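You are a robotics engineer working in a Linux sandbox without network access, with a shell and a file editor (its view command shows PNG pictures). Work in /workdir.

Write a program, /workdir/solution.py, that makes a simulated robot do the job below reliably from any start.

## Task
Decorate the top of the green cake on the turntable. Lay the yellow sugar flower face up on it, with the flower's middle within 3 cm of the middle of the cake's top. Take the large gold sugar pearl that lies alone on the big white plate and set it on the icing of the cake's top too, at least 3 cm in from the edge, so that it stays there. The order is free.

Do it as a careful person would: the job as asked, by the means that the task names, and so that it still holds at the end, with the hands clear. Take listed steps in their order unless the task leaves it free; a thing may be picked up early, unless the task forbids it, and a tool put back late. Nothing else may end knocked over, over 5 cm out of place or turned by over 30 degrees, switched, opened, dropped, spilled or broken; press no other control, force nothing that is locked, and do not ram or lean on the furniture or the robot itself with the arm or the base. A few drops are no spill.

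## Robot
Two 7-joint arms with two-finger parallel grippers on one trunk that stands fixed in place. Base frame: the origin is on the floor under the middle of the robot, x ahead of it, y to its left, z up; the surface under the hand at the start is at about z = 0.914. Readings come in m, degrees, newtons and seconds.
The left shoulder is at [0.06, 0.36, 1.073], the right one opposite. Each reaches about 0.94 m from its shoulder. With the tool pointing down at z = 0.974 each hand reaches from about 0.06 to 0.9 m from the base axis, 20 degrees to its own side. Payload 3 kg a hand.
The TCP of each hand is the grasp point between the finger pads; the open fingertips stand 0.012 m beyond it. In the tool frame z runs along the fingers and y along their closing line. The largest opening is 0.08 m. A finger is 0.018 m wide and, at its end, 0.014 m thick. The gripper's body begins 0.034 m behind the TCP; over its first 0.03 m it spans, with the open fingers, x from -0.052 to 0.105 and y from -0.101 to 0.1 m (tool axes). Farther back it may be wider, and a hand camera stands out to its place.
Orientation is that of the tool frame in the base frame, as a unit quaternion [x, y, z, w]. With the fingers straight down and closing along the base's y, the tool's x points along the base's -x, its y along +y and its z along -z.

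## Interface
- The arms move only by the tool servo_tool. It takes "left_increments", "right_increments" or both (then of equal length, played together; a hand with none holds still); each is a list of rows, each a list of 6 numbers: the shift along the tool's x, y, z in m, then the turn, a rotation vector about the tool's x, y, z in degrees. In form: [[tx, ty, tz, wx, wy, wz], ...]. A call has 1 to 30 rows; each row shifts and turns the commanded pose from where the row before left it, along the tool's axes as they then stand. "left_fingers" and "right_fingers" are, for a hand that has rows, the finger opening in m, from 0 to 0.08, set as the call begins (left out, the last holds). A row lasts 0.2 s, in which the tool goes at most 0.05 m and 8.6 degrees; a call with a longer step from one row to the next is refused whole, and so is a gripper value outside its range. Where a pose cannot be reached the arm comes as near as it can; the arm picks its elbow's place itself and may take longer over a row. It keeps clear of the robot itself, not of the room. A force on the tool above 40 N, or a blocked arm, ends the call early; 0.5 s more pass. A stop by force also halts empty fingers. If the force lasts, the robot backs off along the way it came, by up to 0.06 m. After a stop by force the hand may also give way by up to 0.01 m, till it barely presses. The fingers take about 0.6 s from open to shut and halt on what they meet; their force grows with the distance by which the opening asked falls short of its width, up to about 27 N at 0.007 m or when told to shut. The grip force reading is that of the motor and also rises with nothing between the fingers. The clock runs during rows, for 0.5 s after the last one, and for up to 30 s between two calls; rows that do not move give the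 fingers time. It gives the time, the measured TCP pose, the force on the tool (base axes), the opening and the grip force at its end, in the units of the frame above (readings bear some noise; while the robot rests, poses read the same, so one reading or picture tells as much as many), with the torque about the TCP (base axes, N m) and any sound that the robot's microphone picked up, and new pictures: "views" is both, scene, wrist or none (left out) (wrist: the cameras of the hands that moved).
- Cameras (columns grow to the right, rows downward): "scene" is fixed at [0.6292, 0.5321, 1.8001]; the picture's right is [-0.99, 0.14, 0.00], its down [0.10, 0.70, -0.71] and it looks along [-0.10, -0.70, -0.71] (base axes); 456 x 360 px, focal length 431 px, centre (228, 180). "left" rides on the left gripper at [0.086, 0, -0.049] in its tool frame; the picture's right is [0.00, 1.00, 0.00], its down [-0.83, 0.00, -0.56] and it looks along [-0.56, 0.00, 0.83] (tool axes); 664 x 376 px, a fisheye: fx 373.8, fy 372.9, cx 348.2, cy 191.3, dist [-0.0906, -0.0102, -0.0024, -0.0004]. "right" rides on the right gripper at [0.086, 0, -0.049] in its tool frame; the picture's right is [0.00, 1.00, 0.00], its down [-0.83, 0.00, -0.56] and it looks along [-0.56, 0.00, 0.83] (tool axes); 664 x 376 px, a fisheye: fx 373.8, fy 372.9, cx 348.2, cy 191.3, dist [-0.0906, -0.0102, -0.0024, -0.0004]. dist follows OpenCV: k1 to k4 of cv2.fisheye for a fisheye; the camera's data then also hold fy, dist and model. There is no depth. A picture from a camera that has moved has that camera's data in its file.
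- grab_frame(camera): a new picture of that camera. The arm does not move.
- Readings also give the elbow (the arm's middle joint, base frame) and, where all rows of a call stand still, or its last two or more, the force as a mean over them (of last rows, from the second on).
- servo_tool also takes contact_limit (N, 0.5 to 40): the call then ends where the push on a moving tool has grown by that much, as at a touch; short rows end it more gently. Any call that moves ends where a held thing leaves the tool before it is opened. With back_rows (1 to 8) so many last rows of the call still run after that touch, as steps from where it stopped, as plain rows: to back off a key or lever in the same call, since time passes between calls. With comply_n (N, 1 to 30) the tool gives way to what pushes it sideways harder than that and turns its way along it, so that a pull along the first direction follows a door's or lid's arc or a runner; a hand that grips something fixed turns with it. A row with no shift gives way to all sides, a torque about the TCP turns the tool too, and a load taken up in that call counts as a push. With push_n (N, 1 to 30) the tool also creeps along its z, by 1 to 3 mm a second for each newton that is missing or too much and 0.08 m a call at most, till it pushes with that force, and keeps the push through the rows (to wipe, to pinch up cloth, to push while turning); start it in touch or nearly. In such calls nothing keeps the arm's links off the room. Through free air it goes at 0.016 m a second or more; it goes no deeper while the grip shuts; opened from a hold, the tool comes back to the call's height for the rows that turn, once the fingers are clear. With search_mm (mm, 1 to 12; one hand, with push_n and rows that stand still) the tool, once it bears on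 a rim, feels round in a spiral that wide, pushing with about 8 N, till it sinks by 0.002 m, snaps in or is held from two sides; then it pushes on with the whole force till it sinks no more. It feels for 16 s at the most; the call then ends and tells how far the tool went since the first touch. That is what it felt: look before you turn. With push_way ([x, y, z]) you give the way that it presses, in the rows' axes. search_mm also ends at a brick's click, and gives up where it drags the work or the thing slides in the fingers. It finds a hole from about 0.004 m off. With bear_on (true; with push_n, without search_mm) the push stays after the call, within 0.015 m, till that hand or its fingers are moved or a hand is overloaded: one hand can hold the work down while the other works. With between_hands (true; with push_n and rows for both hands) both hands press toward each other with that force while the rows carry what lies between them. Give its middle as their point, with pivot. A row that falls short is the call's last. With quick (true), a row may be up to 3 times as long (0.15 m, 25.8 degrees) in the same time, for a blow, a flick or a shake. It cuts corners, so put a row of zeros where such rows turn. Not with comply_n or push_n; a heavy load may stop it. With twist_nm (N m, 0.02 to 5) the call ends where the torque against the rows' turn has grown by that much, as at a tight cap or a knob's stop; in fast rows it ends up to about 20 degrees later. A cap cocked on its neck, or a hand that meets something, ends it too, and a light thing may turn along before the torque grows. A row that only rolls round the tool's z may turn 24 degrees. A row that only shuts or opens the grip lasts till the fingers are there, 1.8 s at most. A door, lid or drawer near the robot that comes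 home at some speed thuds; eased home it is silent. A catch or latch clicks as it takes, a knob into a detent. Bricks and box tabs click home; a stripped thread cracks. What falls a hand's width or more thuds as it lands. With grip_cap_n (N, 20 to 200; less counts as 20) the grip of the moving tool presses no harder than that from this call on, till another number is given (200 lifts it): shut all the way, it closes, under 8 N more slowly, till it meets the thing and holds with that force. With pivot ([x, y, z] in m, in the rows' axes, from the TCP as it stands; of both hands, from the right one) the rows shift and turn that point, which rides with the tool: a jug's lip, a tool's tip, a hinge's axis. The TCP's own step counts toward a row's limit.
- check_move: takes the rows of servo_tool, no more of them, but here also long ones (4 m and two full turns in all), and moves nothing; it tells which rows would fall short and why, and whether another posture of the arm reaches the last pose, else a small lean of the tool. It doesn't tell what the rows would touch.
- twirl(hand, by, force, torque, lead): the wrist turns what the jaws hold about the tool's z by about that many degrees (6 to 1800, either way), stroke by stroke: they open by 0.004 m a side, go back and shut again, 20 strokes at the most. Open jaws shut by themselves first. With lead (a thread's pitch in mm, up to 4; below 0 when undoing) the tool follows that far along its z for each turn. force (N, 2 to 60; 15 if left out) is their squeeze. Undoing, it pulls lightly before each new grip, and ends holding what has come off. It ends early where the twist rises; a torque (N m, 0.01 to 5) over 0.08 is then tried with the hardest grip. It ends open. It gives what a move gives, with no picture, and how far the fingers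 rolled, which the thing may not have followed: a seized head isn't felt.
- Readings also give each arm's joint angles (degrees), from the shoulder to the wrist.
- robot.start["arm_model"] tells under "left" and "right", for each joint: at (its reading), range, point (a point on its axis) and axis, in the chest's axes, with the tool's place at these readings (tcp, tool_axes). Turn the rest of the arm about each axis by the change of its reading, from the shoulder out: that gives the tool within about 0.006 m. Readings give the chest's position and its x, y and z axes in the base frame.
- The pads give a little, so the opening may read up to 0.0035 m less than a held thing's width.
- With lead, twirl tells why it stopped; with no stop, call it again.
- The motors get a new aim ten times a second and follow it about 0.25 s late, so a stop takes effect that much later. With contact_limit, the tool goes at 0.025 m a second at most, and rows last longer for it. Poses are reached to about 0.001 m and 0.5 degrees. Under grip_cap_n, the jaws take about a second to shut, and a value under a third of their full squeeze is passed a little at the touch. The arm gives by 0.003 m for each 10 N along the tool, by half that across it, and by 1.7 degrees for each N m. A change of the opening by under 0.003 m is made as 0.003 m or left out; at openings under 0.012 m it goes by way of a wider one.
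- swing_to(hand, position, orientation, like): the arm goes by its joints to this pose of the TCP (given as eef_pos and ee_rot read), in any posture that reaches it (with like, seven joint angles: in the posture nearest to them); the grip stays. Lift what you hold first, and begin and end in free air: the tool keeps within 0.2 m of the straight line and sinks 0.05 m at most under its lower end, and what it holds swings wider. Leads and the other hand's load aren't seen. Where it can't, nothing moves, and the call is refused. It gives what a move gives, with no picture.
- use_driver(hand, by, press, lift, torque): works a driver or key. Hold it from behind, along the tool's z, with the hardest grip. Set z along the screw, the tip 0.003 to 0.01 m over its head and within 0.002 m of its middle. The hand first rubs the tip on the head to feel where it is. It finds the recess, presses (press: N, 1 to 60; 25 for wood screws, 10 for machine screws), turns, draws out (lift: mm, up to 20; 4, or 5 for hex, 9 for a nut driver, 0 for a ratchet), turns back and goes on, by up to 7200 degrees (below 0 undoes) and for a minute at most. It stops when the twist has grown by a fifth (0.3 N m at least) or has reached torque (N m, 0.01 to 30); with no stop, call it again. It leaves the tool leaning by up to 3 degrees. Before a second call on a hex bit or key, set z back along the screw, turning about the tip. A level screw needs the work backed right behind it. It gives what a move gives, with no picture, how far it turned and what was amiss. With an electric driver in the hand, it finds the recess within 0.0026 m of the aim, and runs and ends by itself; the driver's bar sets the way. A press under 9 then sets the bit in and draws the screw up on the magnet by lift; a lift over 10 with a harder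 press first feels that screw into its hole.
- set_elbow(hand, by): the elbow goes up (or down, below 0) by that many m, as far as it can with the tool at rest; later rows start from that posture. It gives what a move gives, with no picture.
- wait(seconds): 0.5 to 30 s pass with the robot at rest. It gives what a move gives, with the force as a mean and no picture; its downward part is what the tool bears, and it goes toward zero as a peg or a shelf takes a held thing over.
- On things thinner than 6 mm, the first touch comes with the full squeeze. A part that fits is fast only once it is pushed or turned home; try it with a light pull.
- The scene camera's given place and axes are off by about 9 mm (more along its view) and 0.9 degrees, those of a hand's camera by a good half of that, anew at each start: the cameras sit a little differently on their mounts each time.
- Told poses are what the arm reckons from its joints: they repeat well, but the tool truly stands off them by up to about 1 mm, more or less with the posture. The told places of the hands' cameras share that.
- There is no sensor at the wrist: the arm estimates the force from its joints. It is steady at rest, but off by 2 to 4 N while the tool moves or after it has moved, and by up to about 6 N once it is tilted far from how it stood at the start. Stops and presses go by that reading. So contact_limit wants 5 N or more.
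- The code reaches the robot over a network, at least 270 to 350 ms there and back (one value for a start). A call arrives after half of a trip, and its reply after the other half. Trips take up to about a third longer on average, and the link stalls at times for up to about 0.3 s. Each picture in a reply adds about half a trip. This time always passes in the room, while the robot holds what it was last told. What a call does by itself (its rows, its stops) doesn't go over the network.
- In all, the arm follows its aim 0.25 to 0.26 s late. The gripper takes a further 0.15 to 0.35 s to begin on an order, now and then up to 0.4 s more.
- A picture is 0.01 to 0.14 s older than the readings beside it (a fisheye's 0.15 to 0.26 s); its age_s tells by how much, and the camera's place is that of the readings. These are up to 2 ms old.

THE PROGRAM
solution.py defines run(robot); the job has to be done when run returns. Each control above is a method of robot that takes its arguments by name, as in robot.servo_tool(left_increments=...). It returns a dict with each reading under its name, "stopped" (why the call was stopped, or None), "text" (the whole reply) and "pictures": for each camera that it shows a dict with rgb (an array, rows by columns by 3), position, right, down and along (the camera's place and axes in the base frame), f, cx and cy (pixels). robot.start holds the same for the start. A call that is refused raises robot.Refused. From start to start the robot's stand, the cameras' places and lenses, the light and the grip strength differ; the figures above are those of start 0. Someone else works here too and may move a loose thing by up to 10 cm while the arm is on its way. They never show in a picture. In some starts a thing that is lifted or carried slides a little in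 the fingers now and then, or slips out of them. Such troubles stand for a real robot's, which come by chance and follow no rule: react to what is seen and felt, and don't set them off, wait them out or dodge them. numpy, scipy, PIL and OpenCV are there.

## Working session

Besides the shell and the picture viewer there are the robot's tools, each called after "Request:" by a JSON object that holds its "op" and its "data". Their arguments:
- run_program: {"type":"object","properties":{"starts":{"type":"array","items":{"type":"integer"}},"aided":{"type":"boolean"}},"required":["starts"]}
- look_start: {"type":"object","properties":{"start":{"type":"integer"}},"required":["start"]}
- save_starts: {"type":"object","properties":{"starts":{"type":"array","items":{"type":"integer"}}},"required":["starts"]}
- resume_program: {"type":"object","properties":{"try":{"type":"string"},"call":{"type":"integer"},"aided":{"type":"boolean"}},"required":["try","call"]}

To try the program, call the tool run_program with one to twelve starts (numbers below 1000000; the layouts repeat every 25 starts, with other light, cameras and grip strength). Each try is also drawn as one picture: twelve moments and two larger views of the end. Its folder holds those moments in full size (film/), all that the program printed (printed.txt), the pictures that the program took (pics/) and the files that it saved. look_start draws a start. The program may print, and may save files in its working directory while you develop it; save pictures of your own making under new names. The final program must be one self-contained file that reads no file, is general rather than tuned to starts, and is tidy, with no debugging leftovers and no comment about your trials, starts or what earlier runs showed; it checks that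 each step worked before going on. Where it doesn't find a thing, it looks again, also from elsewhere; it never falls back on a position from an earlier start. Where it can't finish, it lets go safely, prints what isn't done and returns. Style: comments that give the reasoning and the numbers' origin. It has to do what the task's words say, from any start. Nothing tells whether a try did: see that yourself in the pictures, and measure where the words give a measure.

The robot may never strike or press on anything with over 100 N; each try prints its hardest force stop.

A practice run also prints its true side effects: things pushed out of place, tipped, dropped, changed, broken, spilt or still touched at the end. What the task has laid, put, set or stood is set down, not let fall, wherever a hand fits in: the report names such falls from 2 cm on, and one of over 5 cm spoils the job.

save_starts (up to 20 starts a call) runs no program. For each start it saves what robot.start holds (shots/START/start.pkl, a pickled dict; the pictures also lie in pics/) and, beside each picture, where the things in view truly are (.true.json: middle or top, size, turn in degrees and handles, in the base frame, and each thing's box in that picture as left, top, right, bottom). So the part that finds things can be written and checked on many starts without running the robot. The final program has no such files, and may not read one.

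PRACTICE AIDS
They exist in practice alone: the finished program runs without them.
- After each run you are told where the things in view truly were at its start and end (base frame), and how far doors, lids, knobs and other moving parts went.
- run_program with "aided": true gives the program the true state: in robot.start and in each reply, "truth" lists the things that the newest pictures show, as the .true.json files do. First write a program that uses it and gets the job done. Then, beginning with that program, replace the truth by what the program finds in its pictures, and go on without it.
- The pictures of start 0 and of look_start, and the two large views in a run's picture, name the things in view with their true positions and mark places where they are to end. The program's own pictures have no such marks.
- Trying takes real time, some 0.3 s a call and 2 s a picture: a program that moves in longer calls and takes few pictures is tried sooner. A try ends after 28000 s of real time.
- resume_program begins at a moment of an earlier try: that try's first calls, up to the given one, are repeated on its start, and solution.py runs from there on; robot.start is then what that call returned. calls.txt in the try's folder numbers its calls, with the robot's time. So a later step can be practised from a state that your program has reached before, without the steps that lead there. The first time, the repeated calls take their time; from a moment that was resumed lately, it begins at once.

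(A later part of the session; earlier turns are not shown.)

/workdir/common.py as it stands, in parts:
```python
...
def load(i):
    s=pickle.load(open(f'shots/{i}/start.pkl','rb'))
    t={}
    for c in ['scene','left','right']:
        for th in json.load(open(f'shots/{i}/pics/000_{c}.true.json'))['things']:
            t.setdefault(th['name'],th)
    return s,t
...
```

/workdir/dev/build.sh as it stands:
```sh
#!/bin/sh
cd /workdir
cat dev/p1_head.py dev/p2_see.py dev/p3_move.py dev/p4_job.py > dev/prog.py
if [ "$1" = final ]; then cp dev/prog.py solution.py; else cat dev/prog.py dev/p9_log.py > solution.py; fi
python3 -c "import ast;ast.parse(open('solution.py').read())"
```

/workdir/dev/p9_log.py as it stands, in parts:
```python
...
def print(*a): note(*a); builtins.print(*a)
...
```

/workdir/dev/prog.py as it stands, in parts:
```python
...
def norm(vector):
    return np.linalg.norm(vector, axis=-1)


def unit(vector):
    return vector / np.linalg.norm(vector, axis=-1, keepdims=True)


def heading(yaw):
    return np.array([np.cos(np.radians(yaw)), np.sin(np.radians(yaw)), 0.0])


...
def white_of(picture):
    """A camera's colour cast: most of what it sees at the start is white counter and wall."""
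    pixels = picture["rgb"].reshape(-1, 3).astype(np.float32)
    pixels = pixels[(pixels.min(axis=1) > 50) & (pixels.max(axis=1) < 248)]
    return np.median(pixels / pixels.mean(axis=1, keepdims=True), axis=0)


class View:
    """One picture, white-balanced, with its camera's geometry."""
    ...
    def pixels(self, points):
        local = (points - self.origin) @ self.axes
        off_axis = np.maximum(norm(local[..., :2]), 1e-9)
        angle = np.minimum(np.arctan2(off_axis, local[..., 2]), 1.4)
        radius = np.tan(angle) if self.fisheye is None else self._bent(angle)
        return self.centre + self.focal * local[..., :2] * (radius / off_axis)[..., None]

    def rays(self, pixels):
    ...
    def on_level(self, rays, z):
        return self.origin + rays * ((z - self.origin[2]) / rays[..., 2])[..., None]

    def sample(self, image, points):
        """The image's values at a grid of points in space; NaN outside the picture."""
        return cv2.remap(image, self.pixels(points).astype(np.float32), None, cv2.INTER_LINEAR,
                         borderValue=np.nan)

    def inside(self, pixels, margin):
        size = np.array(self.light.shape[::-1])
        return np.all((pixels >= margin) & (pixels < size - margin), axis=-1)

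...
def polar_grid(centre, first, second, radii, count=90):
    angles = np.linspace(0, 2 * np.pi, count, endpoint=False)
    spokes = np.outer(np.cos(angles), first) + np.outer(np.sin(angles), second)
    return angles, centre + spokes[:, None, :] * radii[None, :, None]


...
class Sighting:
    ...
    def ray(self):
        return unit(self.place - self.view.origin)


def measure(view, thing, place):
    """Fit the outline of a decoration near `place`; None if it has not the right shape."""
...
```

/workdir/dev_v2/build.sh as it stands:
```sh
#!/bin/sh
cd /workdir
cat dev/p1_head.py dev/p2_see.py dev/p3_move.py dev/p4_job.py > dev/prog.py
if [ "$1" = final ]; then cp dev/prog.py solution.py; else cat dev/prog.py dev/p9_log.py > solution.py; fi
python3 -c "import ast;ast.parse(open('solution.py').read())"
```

View /tmp/a.png

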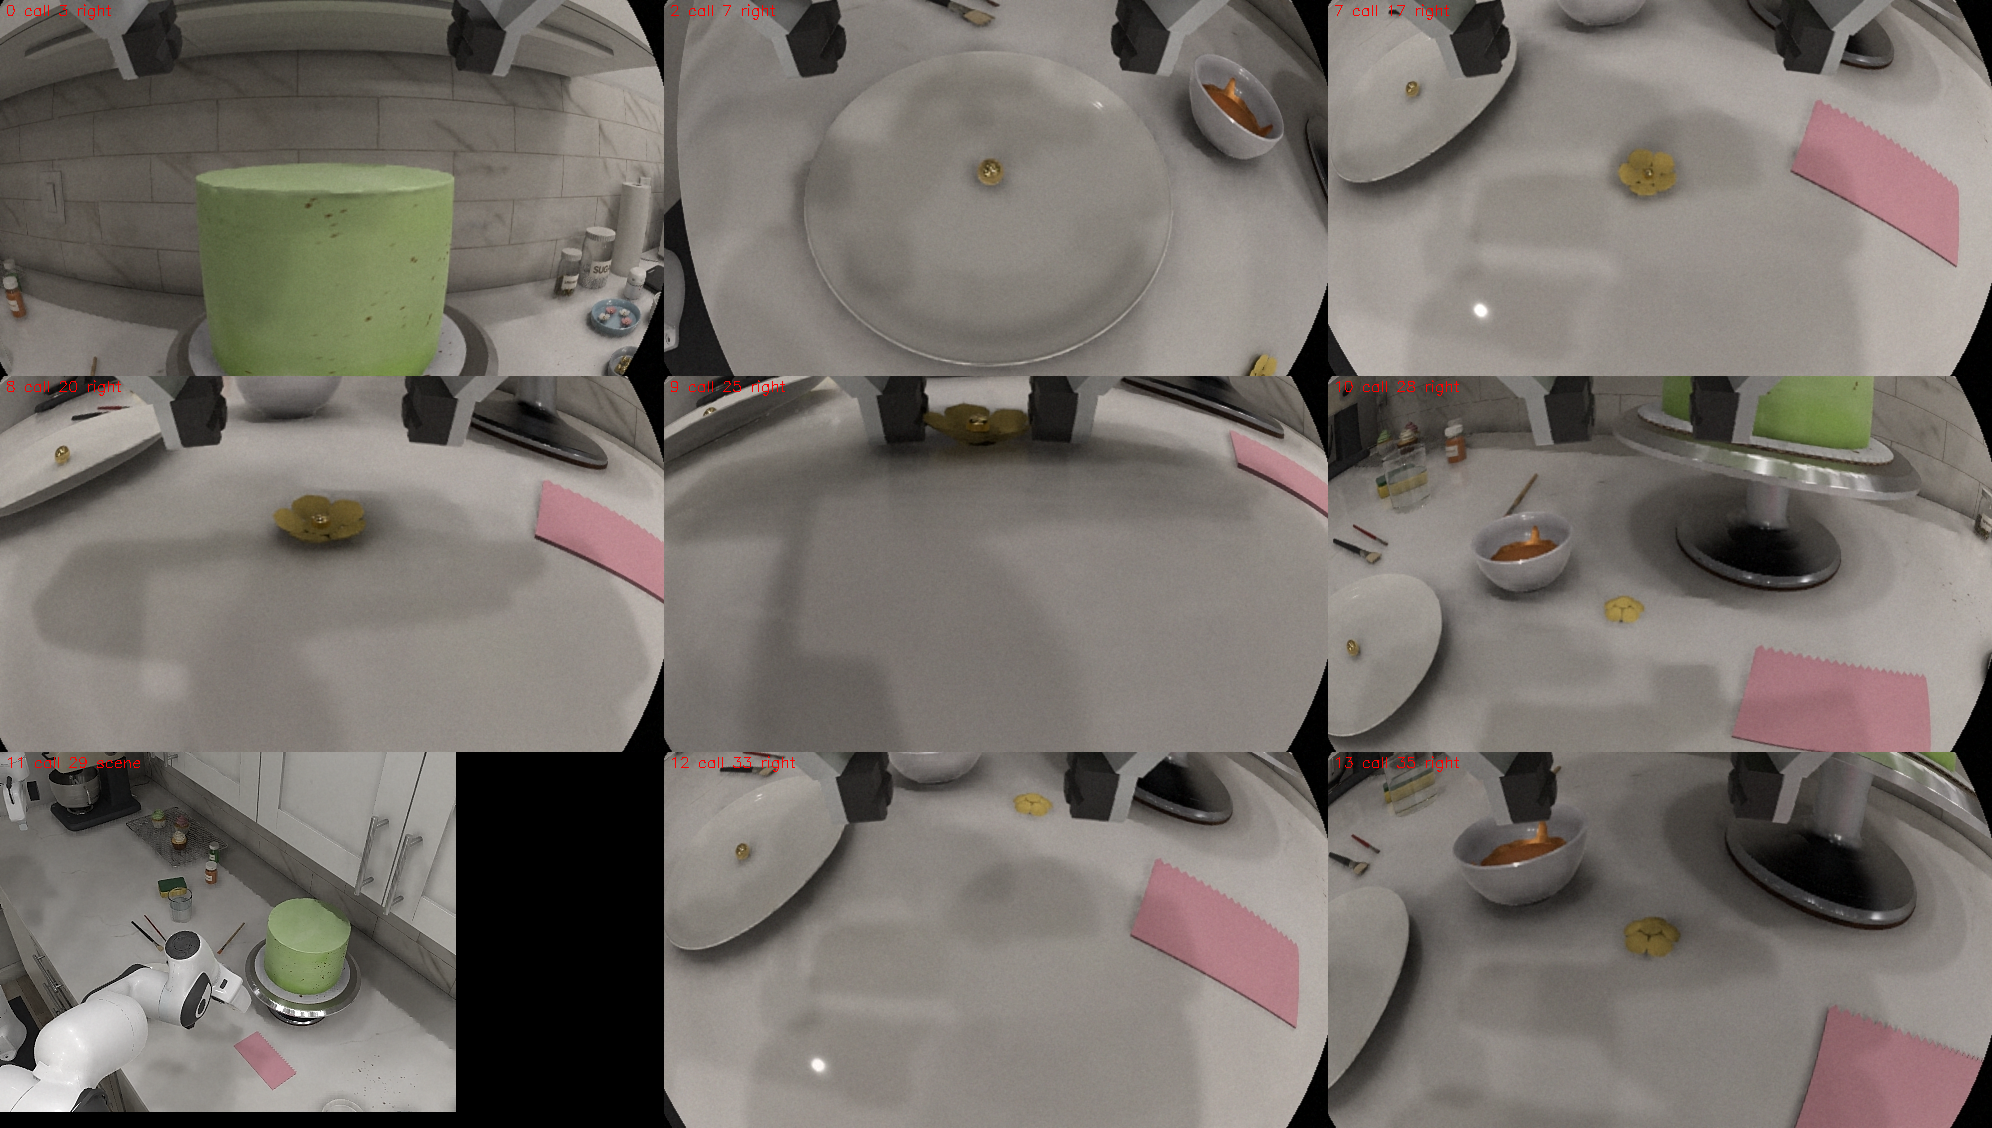

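```bash
cd /workdir && cat > dev/inhand.py <<'E'
import pickle,glob,sys,numpy as np
from scipy.spatial.transform import Rotation as R
np.set_printoptions(precision=1,suppress=True)
for r in sorted(sum((glob.glob(f'runs/{a}_*/log.pkl') for a in sys.argv[1:]),[])):
    L=pickle.load(open(r,'rb')); out=[]
    for tag,c,p,d,t in L:
        if c!='right' or not t: continue
        for th in t:
            if th['name'] in('yellow sugar flower','large gold pearl'):
                o=R.from_quat(d['right_ee_rot']).inv().apply(np.array(th['centre'])-d['right_eef_pos'])*1000
                if np.linalg.norm(o)<22: out.append(f"{th['name'][-6]}{o} t{th['tilt'] if 'flo' in th['name'] else ''} g{d['right_grasp_force']}")
    print(r[5:-8],*out)
E
python3 dev/inhand.py 007 008; grep -h "^flower far" runs/00[78]_*/printed.txt | sed 's/.*far/far/' | cut -c1-140
```

```text
007_start1 f[ 1.   0.2 11.4] t3 g14.5 f[-1.4  4.6 20.6] t180 g0.1 f[-0.8  3.9 19.9] t180 g0.1 f[-0.6  4.3 20.1] t180 g0.0  [ 0.1 -0.1  8.8] t g4.7  [ 0.7  0.6 10.7] t g4.4  [ 0.7  0.1 10. ] t g4.6
007_start3 f[ 0.3  0.1 13. ] t0 g5.5 f[ 0.2 -0.1 12.7] t7 g5.3 f[ 0.8 -0.5 12.6] t7 g5.1  [-0.6  0.3  8.4] t g12.4  [0.2 0.6 8.1] t g12.6  [-0.6 -0.   9. ] t g12.9
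007_start5 f[ 3.4 -0.3 10.8] t0 g5.2 f[ 3.3  0.1 10.2] t7 g5.4 f[ 3.4 -0.5 10.7] t7 g5.5  [ 2.6 -1.2  7.8] t g12.8  [2.3 0.2 7.1] t g12.7  [ 1.9 -0.6  7.3] t g12.8
007_start7 f[-0.1 -0.3 12.8] t5 g7.2 f[-0.1  0.4 13.1] t9 g7.0 f[-0.  -0.5 12.5] t9 g6.7  [-1.8  0.2  7.4] t g15.5  [-1.   0.3  7.6] t g4.2  [-2.  -0.5  7. ] t g4.8
008_start10 f[ 1.4 -0.  11.5] t0 g4.4 f[ 0.5 -0.3 13. ] t7 g4.1 f[ 0.7 -0.  12. ] t7 g4.1  [1.2 0.4 8. ] t g7.8  [0.7 1.1 7.9] t g8.2  [0.9 0.8 8.4] t g8.2
008_start11 f[ 3.9 -0.1 10.6] t0 g5.5 f[ 3.6  0.5 10.4] t7 g6.1 f[ 3.6  0.  10.1] t7 g5.3  [2.7 0.2 8. ] t g9.8  [3.  0.4 7.4] t g10.2  [ 2.3 -0.1  7.6] t g10.1
008_start12 f[ 3.1  0.3 11.2] t2 g5.4 f[ 3.9 -0.1 11.2] t8 g4.9 f[ 4.3  0.1 11.3] t8 g4.8  [0.7 0.  8.2] t g5.9  [ 1.2  1.  10.5] t g5.6  [ 1.8 -0.4 10. ] t g5.5
008_start13 f[ 3.2 -0.1 11.7] t3 g5.6 f[ 3.2  0.2 11.4] t8 g6.4 f[ 3.8  0.1 11.4] t8 g6.1  [1.9 0.3 9.8] t g9.8  [ 2.5  1.2 10.3] t g9.7  [2.4 0.7 8.6] t g9.8
008_start14 f[ 2.4  0.9 11.8] t0 g4.7 f[ 2.9 -0.  10.8] t7 g5.1 f[ 2.7  1.  11.2] t7 g5.2  [1.5 0.6 8.4] t g8.9  [2.5 0.6 9.2] t g8.7  [2.  0.7 9.1] t g8.6
008_start15 f[ 2.5 -0.  11.8] t0 g5.8 f[ 2.2  0.5 11.6] t7 g6.0 f[ 2.8  1.  11.7] t7 g6.8  [1.5 0.1 7.9] t g9.7  [1.9 0.6 7.5] t g9.3  [1.3 0.7 7.6] t g9.5
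008_start16 f[ 4.3  0.5 10.6] t0 g5.1 f[ 4.7  0.2 10.5] t7 g4.4 f[ 4.8  0.5 10.1] t7 g4.3  [3.4 0.6 9. ] t g7.1  [3.3 0.7 8.7] t g6.6  [3.6 0.2 8.3] t g6.6
008_start17 f[ 3.2 -0.1 11.4] t0 g21.0  [2.7 0.1 8. ] t g8.8  [ 3.6  0.4 11.6] t g8.1  [ 3.8  0.2 11.1] t g8.3
008_start4 f[ 3.6  0.1 10.6] t0 g3.8 f[ 3.5  0.3 11. ] t7 g3.6 f[ 3.6 -0.1  9.7] t7 g4.3  [ 3.6 -0.3  8.7] t g6.8  [ 3.4 -0.4  9.3] t g7.2  [ 3.  -0.2  8.9] t g7.5
008_start6 f[ 2.7  0.7 12.4] t0 g4.5 f[ 2.4  0.4 12.3] t7 g4.6 f[ 2.5  0.9 13.1] t7 g4.4  [1.8 0.4 7.5] t g8.1  [ 2.7  0.6 10. ] t g10.1  [ 2.6  0.4 10.3] t g9.6
008_start8 f[ 4.2  0.5 10.5] t2 g4.4 f[ 4.9  0.3 10.5] t8 g4.8 f[ 4.4 -0.2  9.6] t8 g4.7  [3.7 0.4 7.9] t g6.3  [ 3.8 -0.2  7.6] t g6.8  [3.4 0.8 8.3] t g7.0
008_start9 f[ 3.   0.5 12.3] t0 g6.8 f[ 3.   0.8 12.1] t6 g7.2 f[ 3.3 -0.3 12.9] t7 g7.0  [ 0.9  0.7 10.1] t g8.5  [ 0.5  0.2 10.2] t g8.6  [ 0.6  0.6 10.1] t g8.1
far [ 0.4882 -0.0988  0.92  ] 0.0155 -18 near [ 0.4887 -0.0989  0.92  ] 0.0158 -18 tri [ 0.4882 -0.0991  0.9203] 0.0002 yaw 36 20.0
far [ 0.6163 -0.0673  0.92  ] 0.0148 17 near [ 0.6144 -0.06    0.92  ] 0.0146 15 tri [ 0.6209 -0.065   0.9159] 0.0005 yaw -37 26.0
far [ 0.6168 -0.0671  0.92  ] 0.0148 16 near [ 0.6144 -0.0599  0.92  ] 0.0146 15 tri [ 0.6211 -0.065   0.9159] 0.0004 yaw -38 26.0
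far [ 0.6168 -0.0672  0.92  ] 0.0148 17 near [ 0.6148 -0.0607  0.92  ] 0.0146 16 tri [ 0.6209 -0.0653  0.9162] 0.0004 yaw -37 26.0
far [ 0.4647 -0.0823  0.92  ] 0.0153 -15 near [ 0.4637 -0.0835  0.92  ] 0.0153 -15 tri [ 0.4656 -0.0819  0.9185] 0.0001 yaw 39 20.0
far [ 0.491  -0.1502  0.92  ] 0.0156 -18 near [ 0.4913 -0.151   0.92  ] 0.016 -19 tri [ 0.4905 -0.1507  0.9206] 0.0003 yaw 0 20.0
far [ 0.4884 -0.1031  0.92  ] 0.0152 -18 near [ 0.4861 -0.104   0.92  ] 0.015 -19 tri [ 0.4894 -0.102   0.9177] 0.0003 yaw 36 20.0
far [ 0.5392 -0.1495  0.92  ] 0.0154 -18 near [ 0.5386 -0.1491  0.92  ] 0.0154 -18 tri [ 0.5398 -0.1492  0.9193] 0.0001 yaw 0 20.0
far [ 0.4914 -0.1509  0.92  ] 0.0156 -18 near [ 0.4913 -0.1513  0.92  ] 0.0157 -18 tri [ 0.4913 -0.1511  0.9201] 0.0002 yaw 0 20.0
far [ 0.5667 -0.129   0.92  ] 0.0154 -11 near [ 0.5659 -0.1297  0.92  ] 0.0155 -11 tri [ 0.5669 -0.1292  0.9194] 0.0004 yaw 7 20.0
far [ 0.4915 -0.0998  0.92  ] 0.0155 -18 near [ 0.4914 -0.1     0.92  ] 0.0158 -18 tri [ 0.4916 -0.0998  0.9198] 0.0 yaw 36 20.0
far [ 0.4136 -0.1066  0.92  ] 0.0155 -31 near [ 0.4136 -0.1075  0.92  ] 0.0158 -32 tri [ 0.4137 -0.107   0.92  ] 0.0004 yaw 23 20.0
far [ 0.4902 -0.1005  0.92  ] 0.0155 -19 near [ 0.4895 -0.1015  0.92  ] 0.0156 -18 tri [ 0.4912 -0.1001  0.9187] 0.0002 yaw 35 20.0
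far [ 0.5125 -0.1696  0.92  ] 0.0157 -14 near [ 0.5134 -0.1707  0.92  ] 0.0162 -14 tri [ 0.5115 -0.1704  0.9212] 0.0005 yaw 4 20.0
far [0.5201 0.0158 0.92  ] 0.0156 -10 near [0.5203 0.0161 0.92  ] 0.016 -10 tri [0.5199 0.0156 0.9203] 0.0 yaw 44 20.0
far [ 0.4918 -0.099   0.92  ] 0.0156 -18 near [ 0.4915 -0.0992  0.92  ] 0.0158 -18 tri [ 0.4921 -0.0989  0.9196] 0.0 yaw 36 20.0
far [ 0.5411 -0.1008  0.92  ] 0.0155 -18 near [ 0.5412 -0.1007  0.92  ] 0.0157 -19 tri [ 0.541  -0.1009  0.9201] 0.0 yaw 36 20.0
far [ 0.4927 -0.1002  0.92  ] 0.0157 -18 near [ 0.493  -0.0997  0.92  ] 0.0162 -18 tri [ 0.4924 -0.1003  0.9205] 0.0001 yaw 36 20.0
far [ 0.5393 -0.0992  0.92  ] 0.0155 -18 near [ 0.5396 -0.0998  0.92  ] 0.0159 -18 tri [ 0.5398 -0.0993  0.9197] 0.0003 yaw 36 20.0
```

```bash
cd /workdir && grep -h "^touch" runs/00[78]_*/printed.txt | cut -c7-170; grep -h -B3 -A1 "w=0.0[23].* g=.*0.02[78]" runs/008_start1[0-3]/printed.txt | cut -c1-110 | head -24
```

```text
pearl 3.3 [1.7, 1.0, 1.4, 1.4, 0.2, 1.8]
flower 2.9 [1.9, 1.3, 1.3, 1.0, 1.1, 1.1, 2.4, 3.5]
pearl 0.6 [1.1, 0.6, 0.8, 0.9, 0.6, 0.3, 1.2, 1.5, 3.1]
flower 0.6 [0.8, 1.2, 1.2, 1.7, 1.7, 1.6, 1.4, 1.4, 1.4, 1.6, 4.4]
pearl -0.7 [2.6, 2.9, 2.7, 2.8, 2.7, 2.5, 2.6, 2.7, 2.8, 3.4, 4.1, 5.5]
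flower 3.5 [-0.9, -1.6, -2.1, -1.4, -2.2, -0.5]
pearl 3.6 [-1.5, -0.8, -1.4, -0.3, -1.1, 0.5]
flower 1.9 [2.3, 2.0, 1.8, 1.8, 1.6, 1.4, 2.1, 3.6]
pearl 0.1 [1.5, 1.2, 1.2, 1.6, 2.6, 2.2, 2.2, 4.4]
flower 0.2 [-0.9, -0.2, 0.2, -0.3, -0.3, -0.4, -1.2, -1.7, -2.6, -2.0, -2.4, -0.3]
pearl -0.6 [-0.4, -1.0, 0.2, -0.2, -0.3, -0.2, -0.3, -0.6, -0.2, 0.6, 1.8]
flower 2.7 [0.7, 0.9, 0.6, 0.9, 0.9, 1.3, 0.5, 1.8, 3.6]
pearl 3.7 [-0.2, 0.0, -0.2, 0.5, 1.4]
flower 1.6 [1.6, 1.4, 1.5, 2.2, 2.2, 2.0, 1.9, 2.6, 3.6]
pearl 2.0 [0.9, 1.3, 1.0, 1.1, 1.2, 1.2, 1.6, 2.5, 4.3]
flower -0.5 [2.3, 2.3, 1.8, 1.9, 1.2, 1.3, 1.2, 1.3, 1.4, 1.4, 3.3]
pearl 1.1 [2.4, 2.4, 2.8, 2.9, 2.7, 2.7, 3.1, 4.1, 7.0]
flower 2.3 [-0.5, -0.4, -0.3, -0.7, -0.2, -0.2, 0.1, 0.8, 1.8]
pearl 1.1 [1.1, 0.9, 1.0, 0.6, 0.3, 0.3, 0.1, 1.4, 2.2]
flower -4.0 [-0.2, 0.7, 0.4, 0.4, 0.3, 0.2, 0.0, 0.3, 0.8, 0.9, 1.0, 1.8, 2.2, 1.6, 2.6, 3.0]
pearl -0.5 [-0.2, 0.3, 0.4, 0.6, 0.9, 0.8, 0.2, 0.7, 0.3, 0.5, 1.3, 2.0]
pearl 3.6 [-0.7, -0.3, -0.3, 0.0, -0.5, -0.1, 1.4]
flower 0.3 [1.4, 1.2, 0.9, 1.1, 0.8, 0.9, 0.6, 0.8, 0.6, 0.7, 1.9, 2.4]
pearl -0.4 [-0.6, -0.5, -1.0, -0.9, -0.1, 0.2, 0.1, -0.5, 0.2, 0.6, 2.5]
flower 1.9 [1.5, 1.2, 1.1, 1.0, 1.0, 1.0, 1.1, 2.3, 3.8]
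pearl 3.7 [1.1, 1.1, 1.4, 0.7, 1.3, 2.3]
flower -0.3 [1.1, 1.2, 1.2, 1.2, 0.7, 0.6, 1.0, 1.0, 0.5, 1.4, 2.6]
pearl -1.0 [0.9, 0.4, 1.6, 1.4, 1.1, 1.1, 1.2, 0.2, 0.1, 0.4, -0.3, 2.3]
flower 0.6 [0.5, 1.0, 0.9, 0.6, 0.7, 0.8, 0.7, 0.9, 0.9, 0.7, 2.2]
pearl 0.1 [1.0, 1.1, 1.1, 1.0, 1.2, 1.0, 1.5, 1.0, 1.6, 2.3, 2.6]
```

```bash
cd /workdir && cat > dev/face.py <<'E'
import sys,pickle,glob,numpy as np,cv2
sys.path.insert(0,'dev'); import importlib; P=importlib.import_module('prog')
tiles=[]
for r in sorted(sum((glob.glob(f'runs/{a}_*/log.pkl') for a in sys.argv[1:]),[])):
    L=pickle.load(open(r,'rb')); n=r.split('start')[1].split('/')[0]
    white=P.white_of(pickle.load(open(f'shots/{n}/start.pkl','rb'))['pictures']['right']) if int(n)<25 else P.white_of(L[2][2])
    out=[]
    for tag,c,p,d,t in L:
        if c!='right' or not t: continue
        fl=[x for x in t if x['name']=='yellow sugar flower']
        if not fl: continue
        fl=fl[0]; cen=np.array(fl['centre'])+[0,0,0.002]
        v=P.View(p,white); dist=np.linalg.norm(cen-v.origin); ray=P.unit(cen-v.origin)
        if not(0.12<dist<0.3) or ray[2]>-0.4 or not v.inside(v.pixels(cen),50): continue
        s=P.measure(v,P.FLOWER,cen)
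        if s is None or np.linalg.norm(s.place-cen)>0.015: continue
        _,g=P.polar_grid(s.place,P.heading(0),P.heading(90),np.linspace(0.0005,0.003,6),24)
        li=np.log(v.sample(v.light,g)+12); wa=v.sample(v.warmth,g)
        out.append(f"{'D' if fl['tilt']>90 else 'u'}{dist:.2f}/{-ray[2]:.2f}:{np.std(li):.3f},{np.ptp(li):.2f}")
        x,y=v.pixels(s.place).astype(int); h=int(0.022/dist*374)
        im=p['rgb'][max(y-h,0):y+h,x-h:x+h][::-1,::-1,::-1]; im=np.clip(im*(210/np.percentile(im,90)),0,255).astype(np.uint8)
        im=cv2.resize(im,(110,110),interpolation=cv2.INTER_CUBIC); cv2.putText(im,f'{np.std(li):.3f}',(2,12),0,0.4,(0,0,255)); tiles.append(im)
    print(n,*out)
while len(tiles)%14: tiles.append(tiles[0]*0)
cv2.imwrite('/tmp/a.png',np.vstack([np.hstack(tiles[i:i+14]) for i in range(0,len(tiles),14)]))
E
sh dev/build.sh && python3 dev/face.py 007 008 | cut -c1-200
```

```text
1 u0.21/0.80:0.104,0.52 u0.13/0.49:0.135,0.56 D0.29/0.63:0.060,0.23 D0.21/0.67:0.134,0.56 D0.20/0.68:0.111,0.47 D0.20/0.68:0.095,0.39
3 u0.27/0.56:0.047,0.19 u0.21/0.80:0.122,0.51 u0.18/0.90:0.066,0.33 u0.20/0.82:0.096,0.35 u0.13/0.49:0.160,0.57 u0.26/0.55:0.179,0.62 u0.25/0.55:0.169,0.64
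5 u0.20/0.83:0.127,0.64 u0.13/0.50:0.145,0.71 u0.25/0.56:0.156,0.57 u0.25/0.57:0.149,0.57
7 u0.20/0.83:0.122,0.63 u0.13/0.48:0.144,0.59 u0.25/0.55:0.214,0.83 u0.25/0.55:0.218,0.80
10 u0.27/0.55:0.068,0.28 u0.20/0.80:0.108,0.55 u0.13/0.49:0.139,0.69 u0.25/0.56:0.134,0.54 u0.25/0.56:0.150,0.56
11 u0.20/0.84:0.113,0.53 u0.13/0.50:0.136,0.68 u0.25/0.57:0.133,0.51 u0.25/0.57:0.127,0.46
12 u0.20/0.82:0.112,0.44 u0.24/0.69:0.083,0.40 u0.20/0.83:0.148,0.57 u0.13/0.50:0.116,0.52 u0.25/0.57:0.214,0.73 u0.25/0.56:0.145,0.53
13 u0.20/0.82:0.090,0.47 u0.13/0.50:0.176,0.81 u0.25/0.56:0.206,0.74 u0.25/0.57:0.194,0.69
14 u0.20/0.83:0.135,0.51 u0.18/0.95:0.162,0.68 u0.20/0.82:0.129,0.61 u0.13/0.50:0.197,0.94 u0.25/0.57:0.210,0.71 u0.25/0.57:0.153,0.51
15 u0.20/0.81:0.167,0.68 u0.13/0.49:0.161,0.68 u0.25/0.56:0.169,0.59 u0.25/0.56:0.238,0.82
16 u0.19/0.85:0.122,0.53 u0.13/0.50:0.160,0.66 u0.13/0.50:0.180,0.77 u0.20/0.82:0.175,0.66 u0.20/0.83:0.103,0.48 u0.13/0.51:0.205,0.84 u0.25/0.58:0.154,0.62 u0.25/0.58:0.151,0.60
17 u0.20/0.82:0.118,0.53 u0.22/0.75:0.138,0.62 u0.20/0.83:0.165,0.70 u0.13/0.49:0.157,0.76 u0.14/0.68:0.119,0.71 u0.14/0.68:0.124,0.71
4 u0.20/0.81:0.115,0.51 u0.13/0.50:0.145,0.58 u0.25/0.57:0.154,0.55 u0.25/0.57:0.170,0.65
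6 u0.20/0.84:0.121,0.50 u0.13/0.49:0.218,0.90 u0.25/0.56:0.160,0.68 u0.25/0.56:0.156,0.68
8 u0.20/0.83:0.110,0.54 u0.13/0.50:0.108,0.49 u0.25/0.57:0.133,0.49 u0.25/0.57:0.107,0.41
9 u0.21/0.79:0.134,0.70
```

View /tmp/a.png

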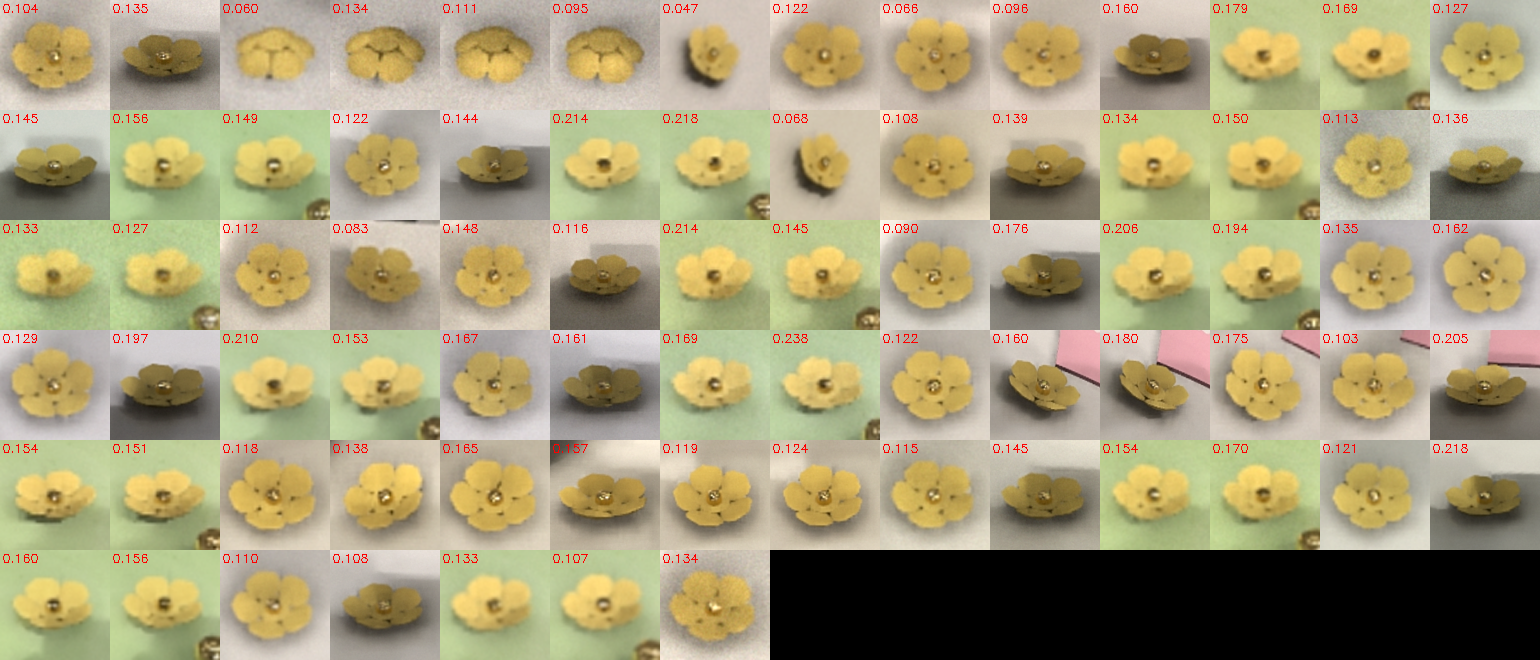

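```bash
cd /workdir && cat > dev/bowl.py <<'E'
import sys,pickle,glob,numpy as np,cv2
sys.path.insert(0,'dev'); sys.path.insert(0,'.'); import prog as P, common
from scipy import ndimage
np.set_printoptions(precision=3,suppress=True)
for n in range(0,25,2):
    s,t=common.load(n); fl=np.array(t['yellow sugar flower']['centre']); out=[]
    for c in ('left','right'):
        p=s['pictures'][c]; v=P.View(p,P.white_of(p))
        m=((v.warmth>0.35)&(v.greenness<-0.4)).astype(np.uint8)
        lab,k=ndimage.label(m)
        for i in range(1,k+1):
            r,cc=np.nonzero(lab==i)
            if len(r)<40: continue
            pts=v.on_level(v.rays(np.c_[cc,r]),0.935)
            out.append(f"{c[0]}{(pts.mean(0)-fl)[:2]} r{2*np.sqrt(np.linalg.eigvalsh(np.cov(pts[:,:2].T)))} w{np.median(v.warmth[r,cc]):.2f} g{np.median(v.greenness[r,cc]):.2f}")
    print(n,*out[:3])
E
python3 dev/bowl.py; cat runs/007_start1/calls.txt | head -3; ls runs/007_start1; python3 - <<'E'
import pickle
L=pickle.load(open('/workdir/runs/007_start1/log.pkl','rb'))
print({t['name'] for l in L for t in l[4] or []})
E
```

```text
0 l[0.133 0.129] r[0.025 0.033] w0.54 g-0.50 r[0.138 0.13 ] r[0.025 0.032] w0.54 g-0.51
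2 l[0.138 0.125] r[0.022 0.034] w0.53 g-0.49 r[0.136 0.133] r[0.023 0.032] w0.53 g-0.50
4 l[0.14  0.124] r[0.025 0.033] w0.54 g-0.49 r[0.132 0.132] r[0.025 0.033] w0.54 g-0.50
6 l[0.139 0.132] r[0.024 0.033] w0.53 g-0.49 r[0.145 0.133] r[0.024 0.033] w0.54 g-0.50
8 l[0.145 0.13 ] r[0.027 0.033] w0.53 g-0.48 r[0.144 0.133] r[0.025 0.032] w0.53 g-0.50
10 l[0.152 0.125] r[0.025 0.034] w0.54 g-0.50 l[0.452 0.569] r[0.016 0.019] w0.42 g-0.44 r[0.132 0.125] r[0.025 0.034] w0.55 g-0.51
12 l[0.137 0.126] r[0.025 0.033] w0.54 g-0.48 l[0.427 0.559] r[0.011 0.016] w0.44 g-0.46 r[0.135 0.129] r[0.025 0.032] w0.53 g-0.50
14 l[0.143 0.124] r[0.024 0.033] w0.52 g-0.47 r[0.141 0.135] r[0.027 0.034] w0.52 g-0.49
16 l[0.134 0.129] r[0.026 0.033] w0.53 g-0.48 r[0.151 0.135] r[0.025 0.034] w0.53 g-0.50
18 l[0.139 0.129] r[0.024 0.033] w0.53 g-0.49 l[0.436 0.566] r[0.013 0.017] w0.40 g-0.43 r[0.142 0.128] r[0.026 0.032] w0.53 g-0.49
20 l[0.132 0.123] r[0.027 0.034] w0.53 g-0.48 l[0.424 0.559] r[0.012 0.016] w0.43 g-0.46 r[0.121 0.13 ] r[0.026 0.033] w0.52 g-0.48
22 l[0.138 0.118] r[0.025 0.033] w0.54 g-0.47 l[0.435 0.545] r[0.012 0.015] w0.42 g-0.44 r[0.14  0.149] r[0.024 0.033] w0.53 g-0.50
24 l[0.151 0.132] r[0.029 0.034] w0.53 g-0.46 l[0.446 0.571] r[0.013 0.017] w0.41 g-0.43 r[0.146 0.142] r[0.026 0.032] w0.52 g-0.48
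1 2.9 s servo_tool
2 5.5 s servo_tool
3 5.8 s grab_frame
calls.txt
film
film.png
log.pkl
pics
printed.txt
solution.py
{'large gold pearl', 'fine red brush', 'yellow sugar flower', 'third wall cupboard cupboard door', 'wide black brush', 'top tool cabinet drawer', 'turntable platter', 'small paint bowl', 'wide black brush bristles', 'rinsing glass', 'wooden paint brush bristles', 'fine red brush bristles', 'pink icing comb', 'cake top', 'green cake', 'cake board', 'white pearl dish', 'side plate', 'cake turntable', 'wooden paint brush'}
```

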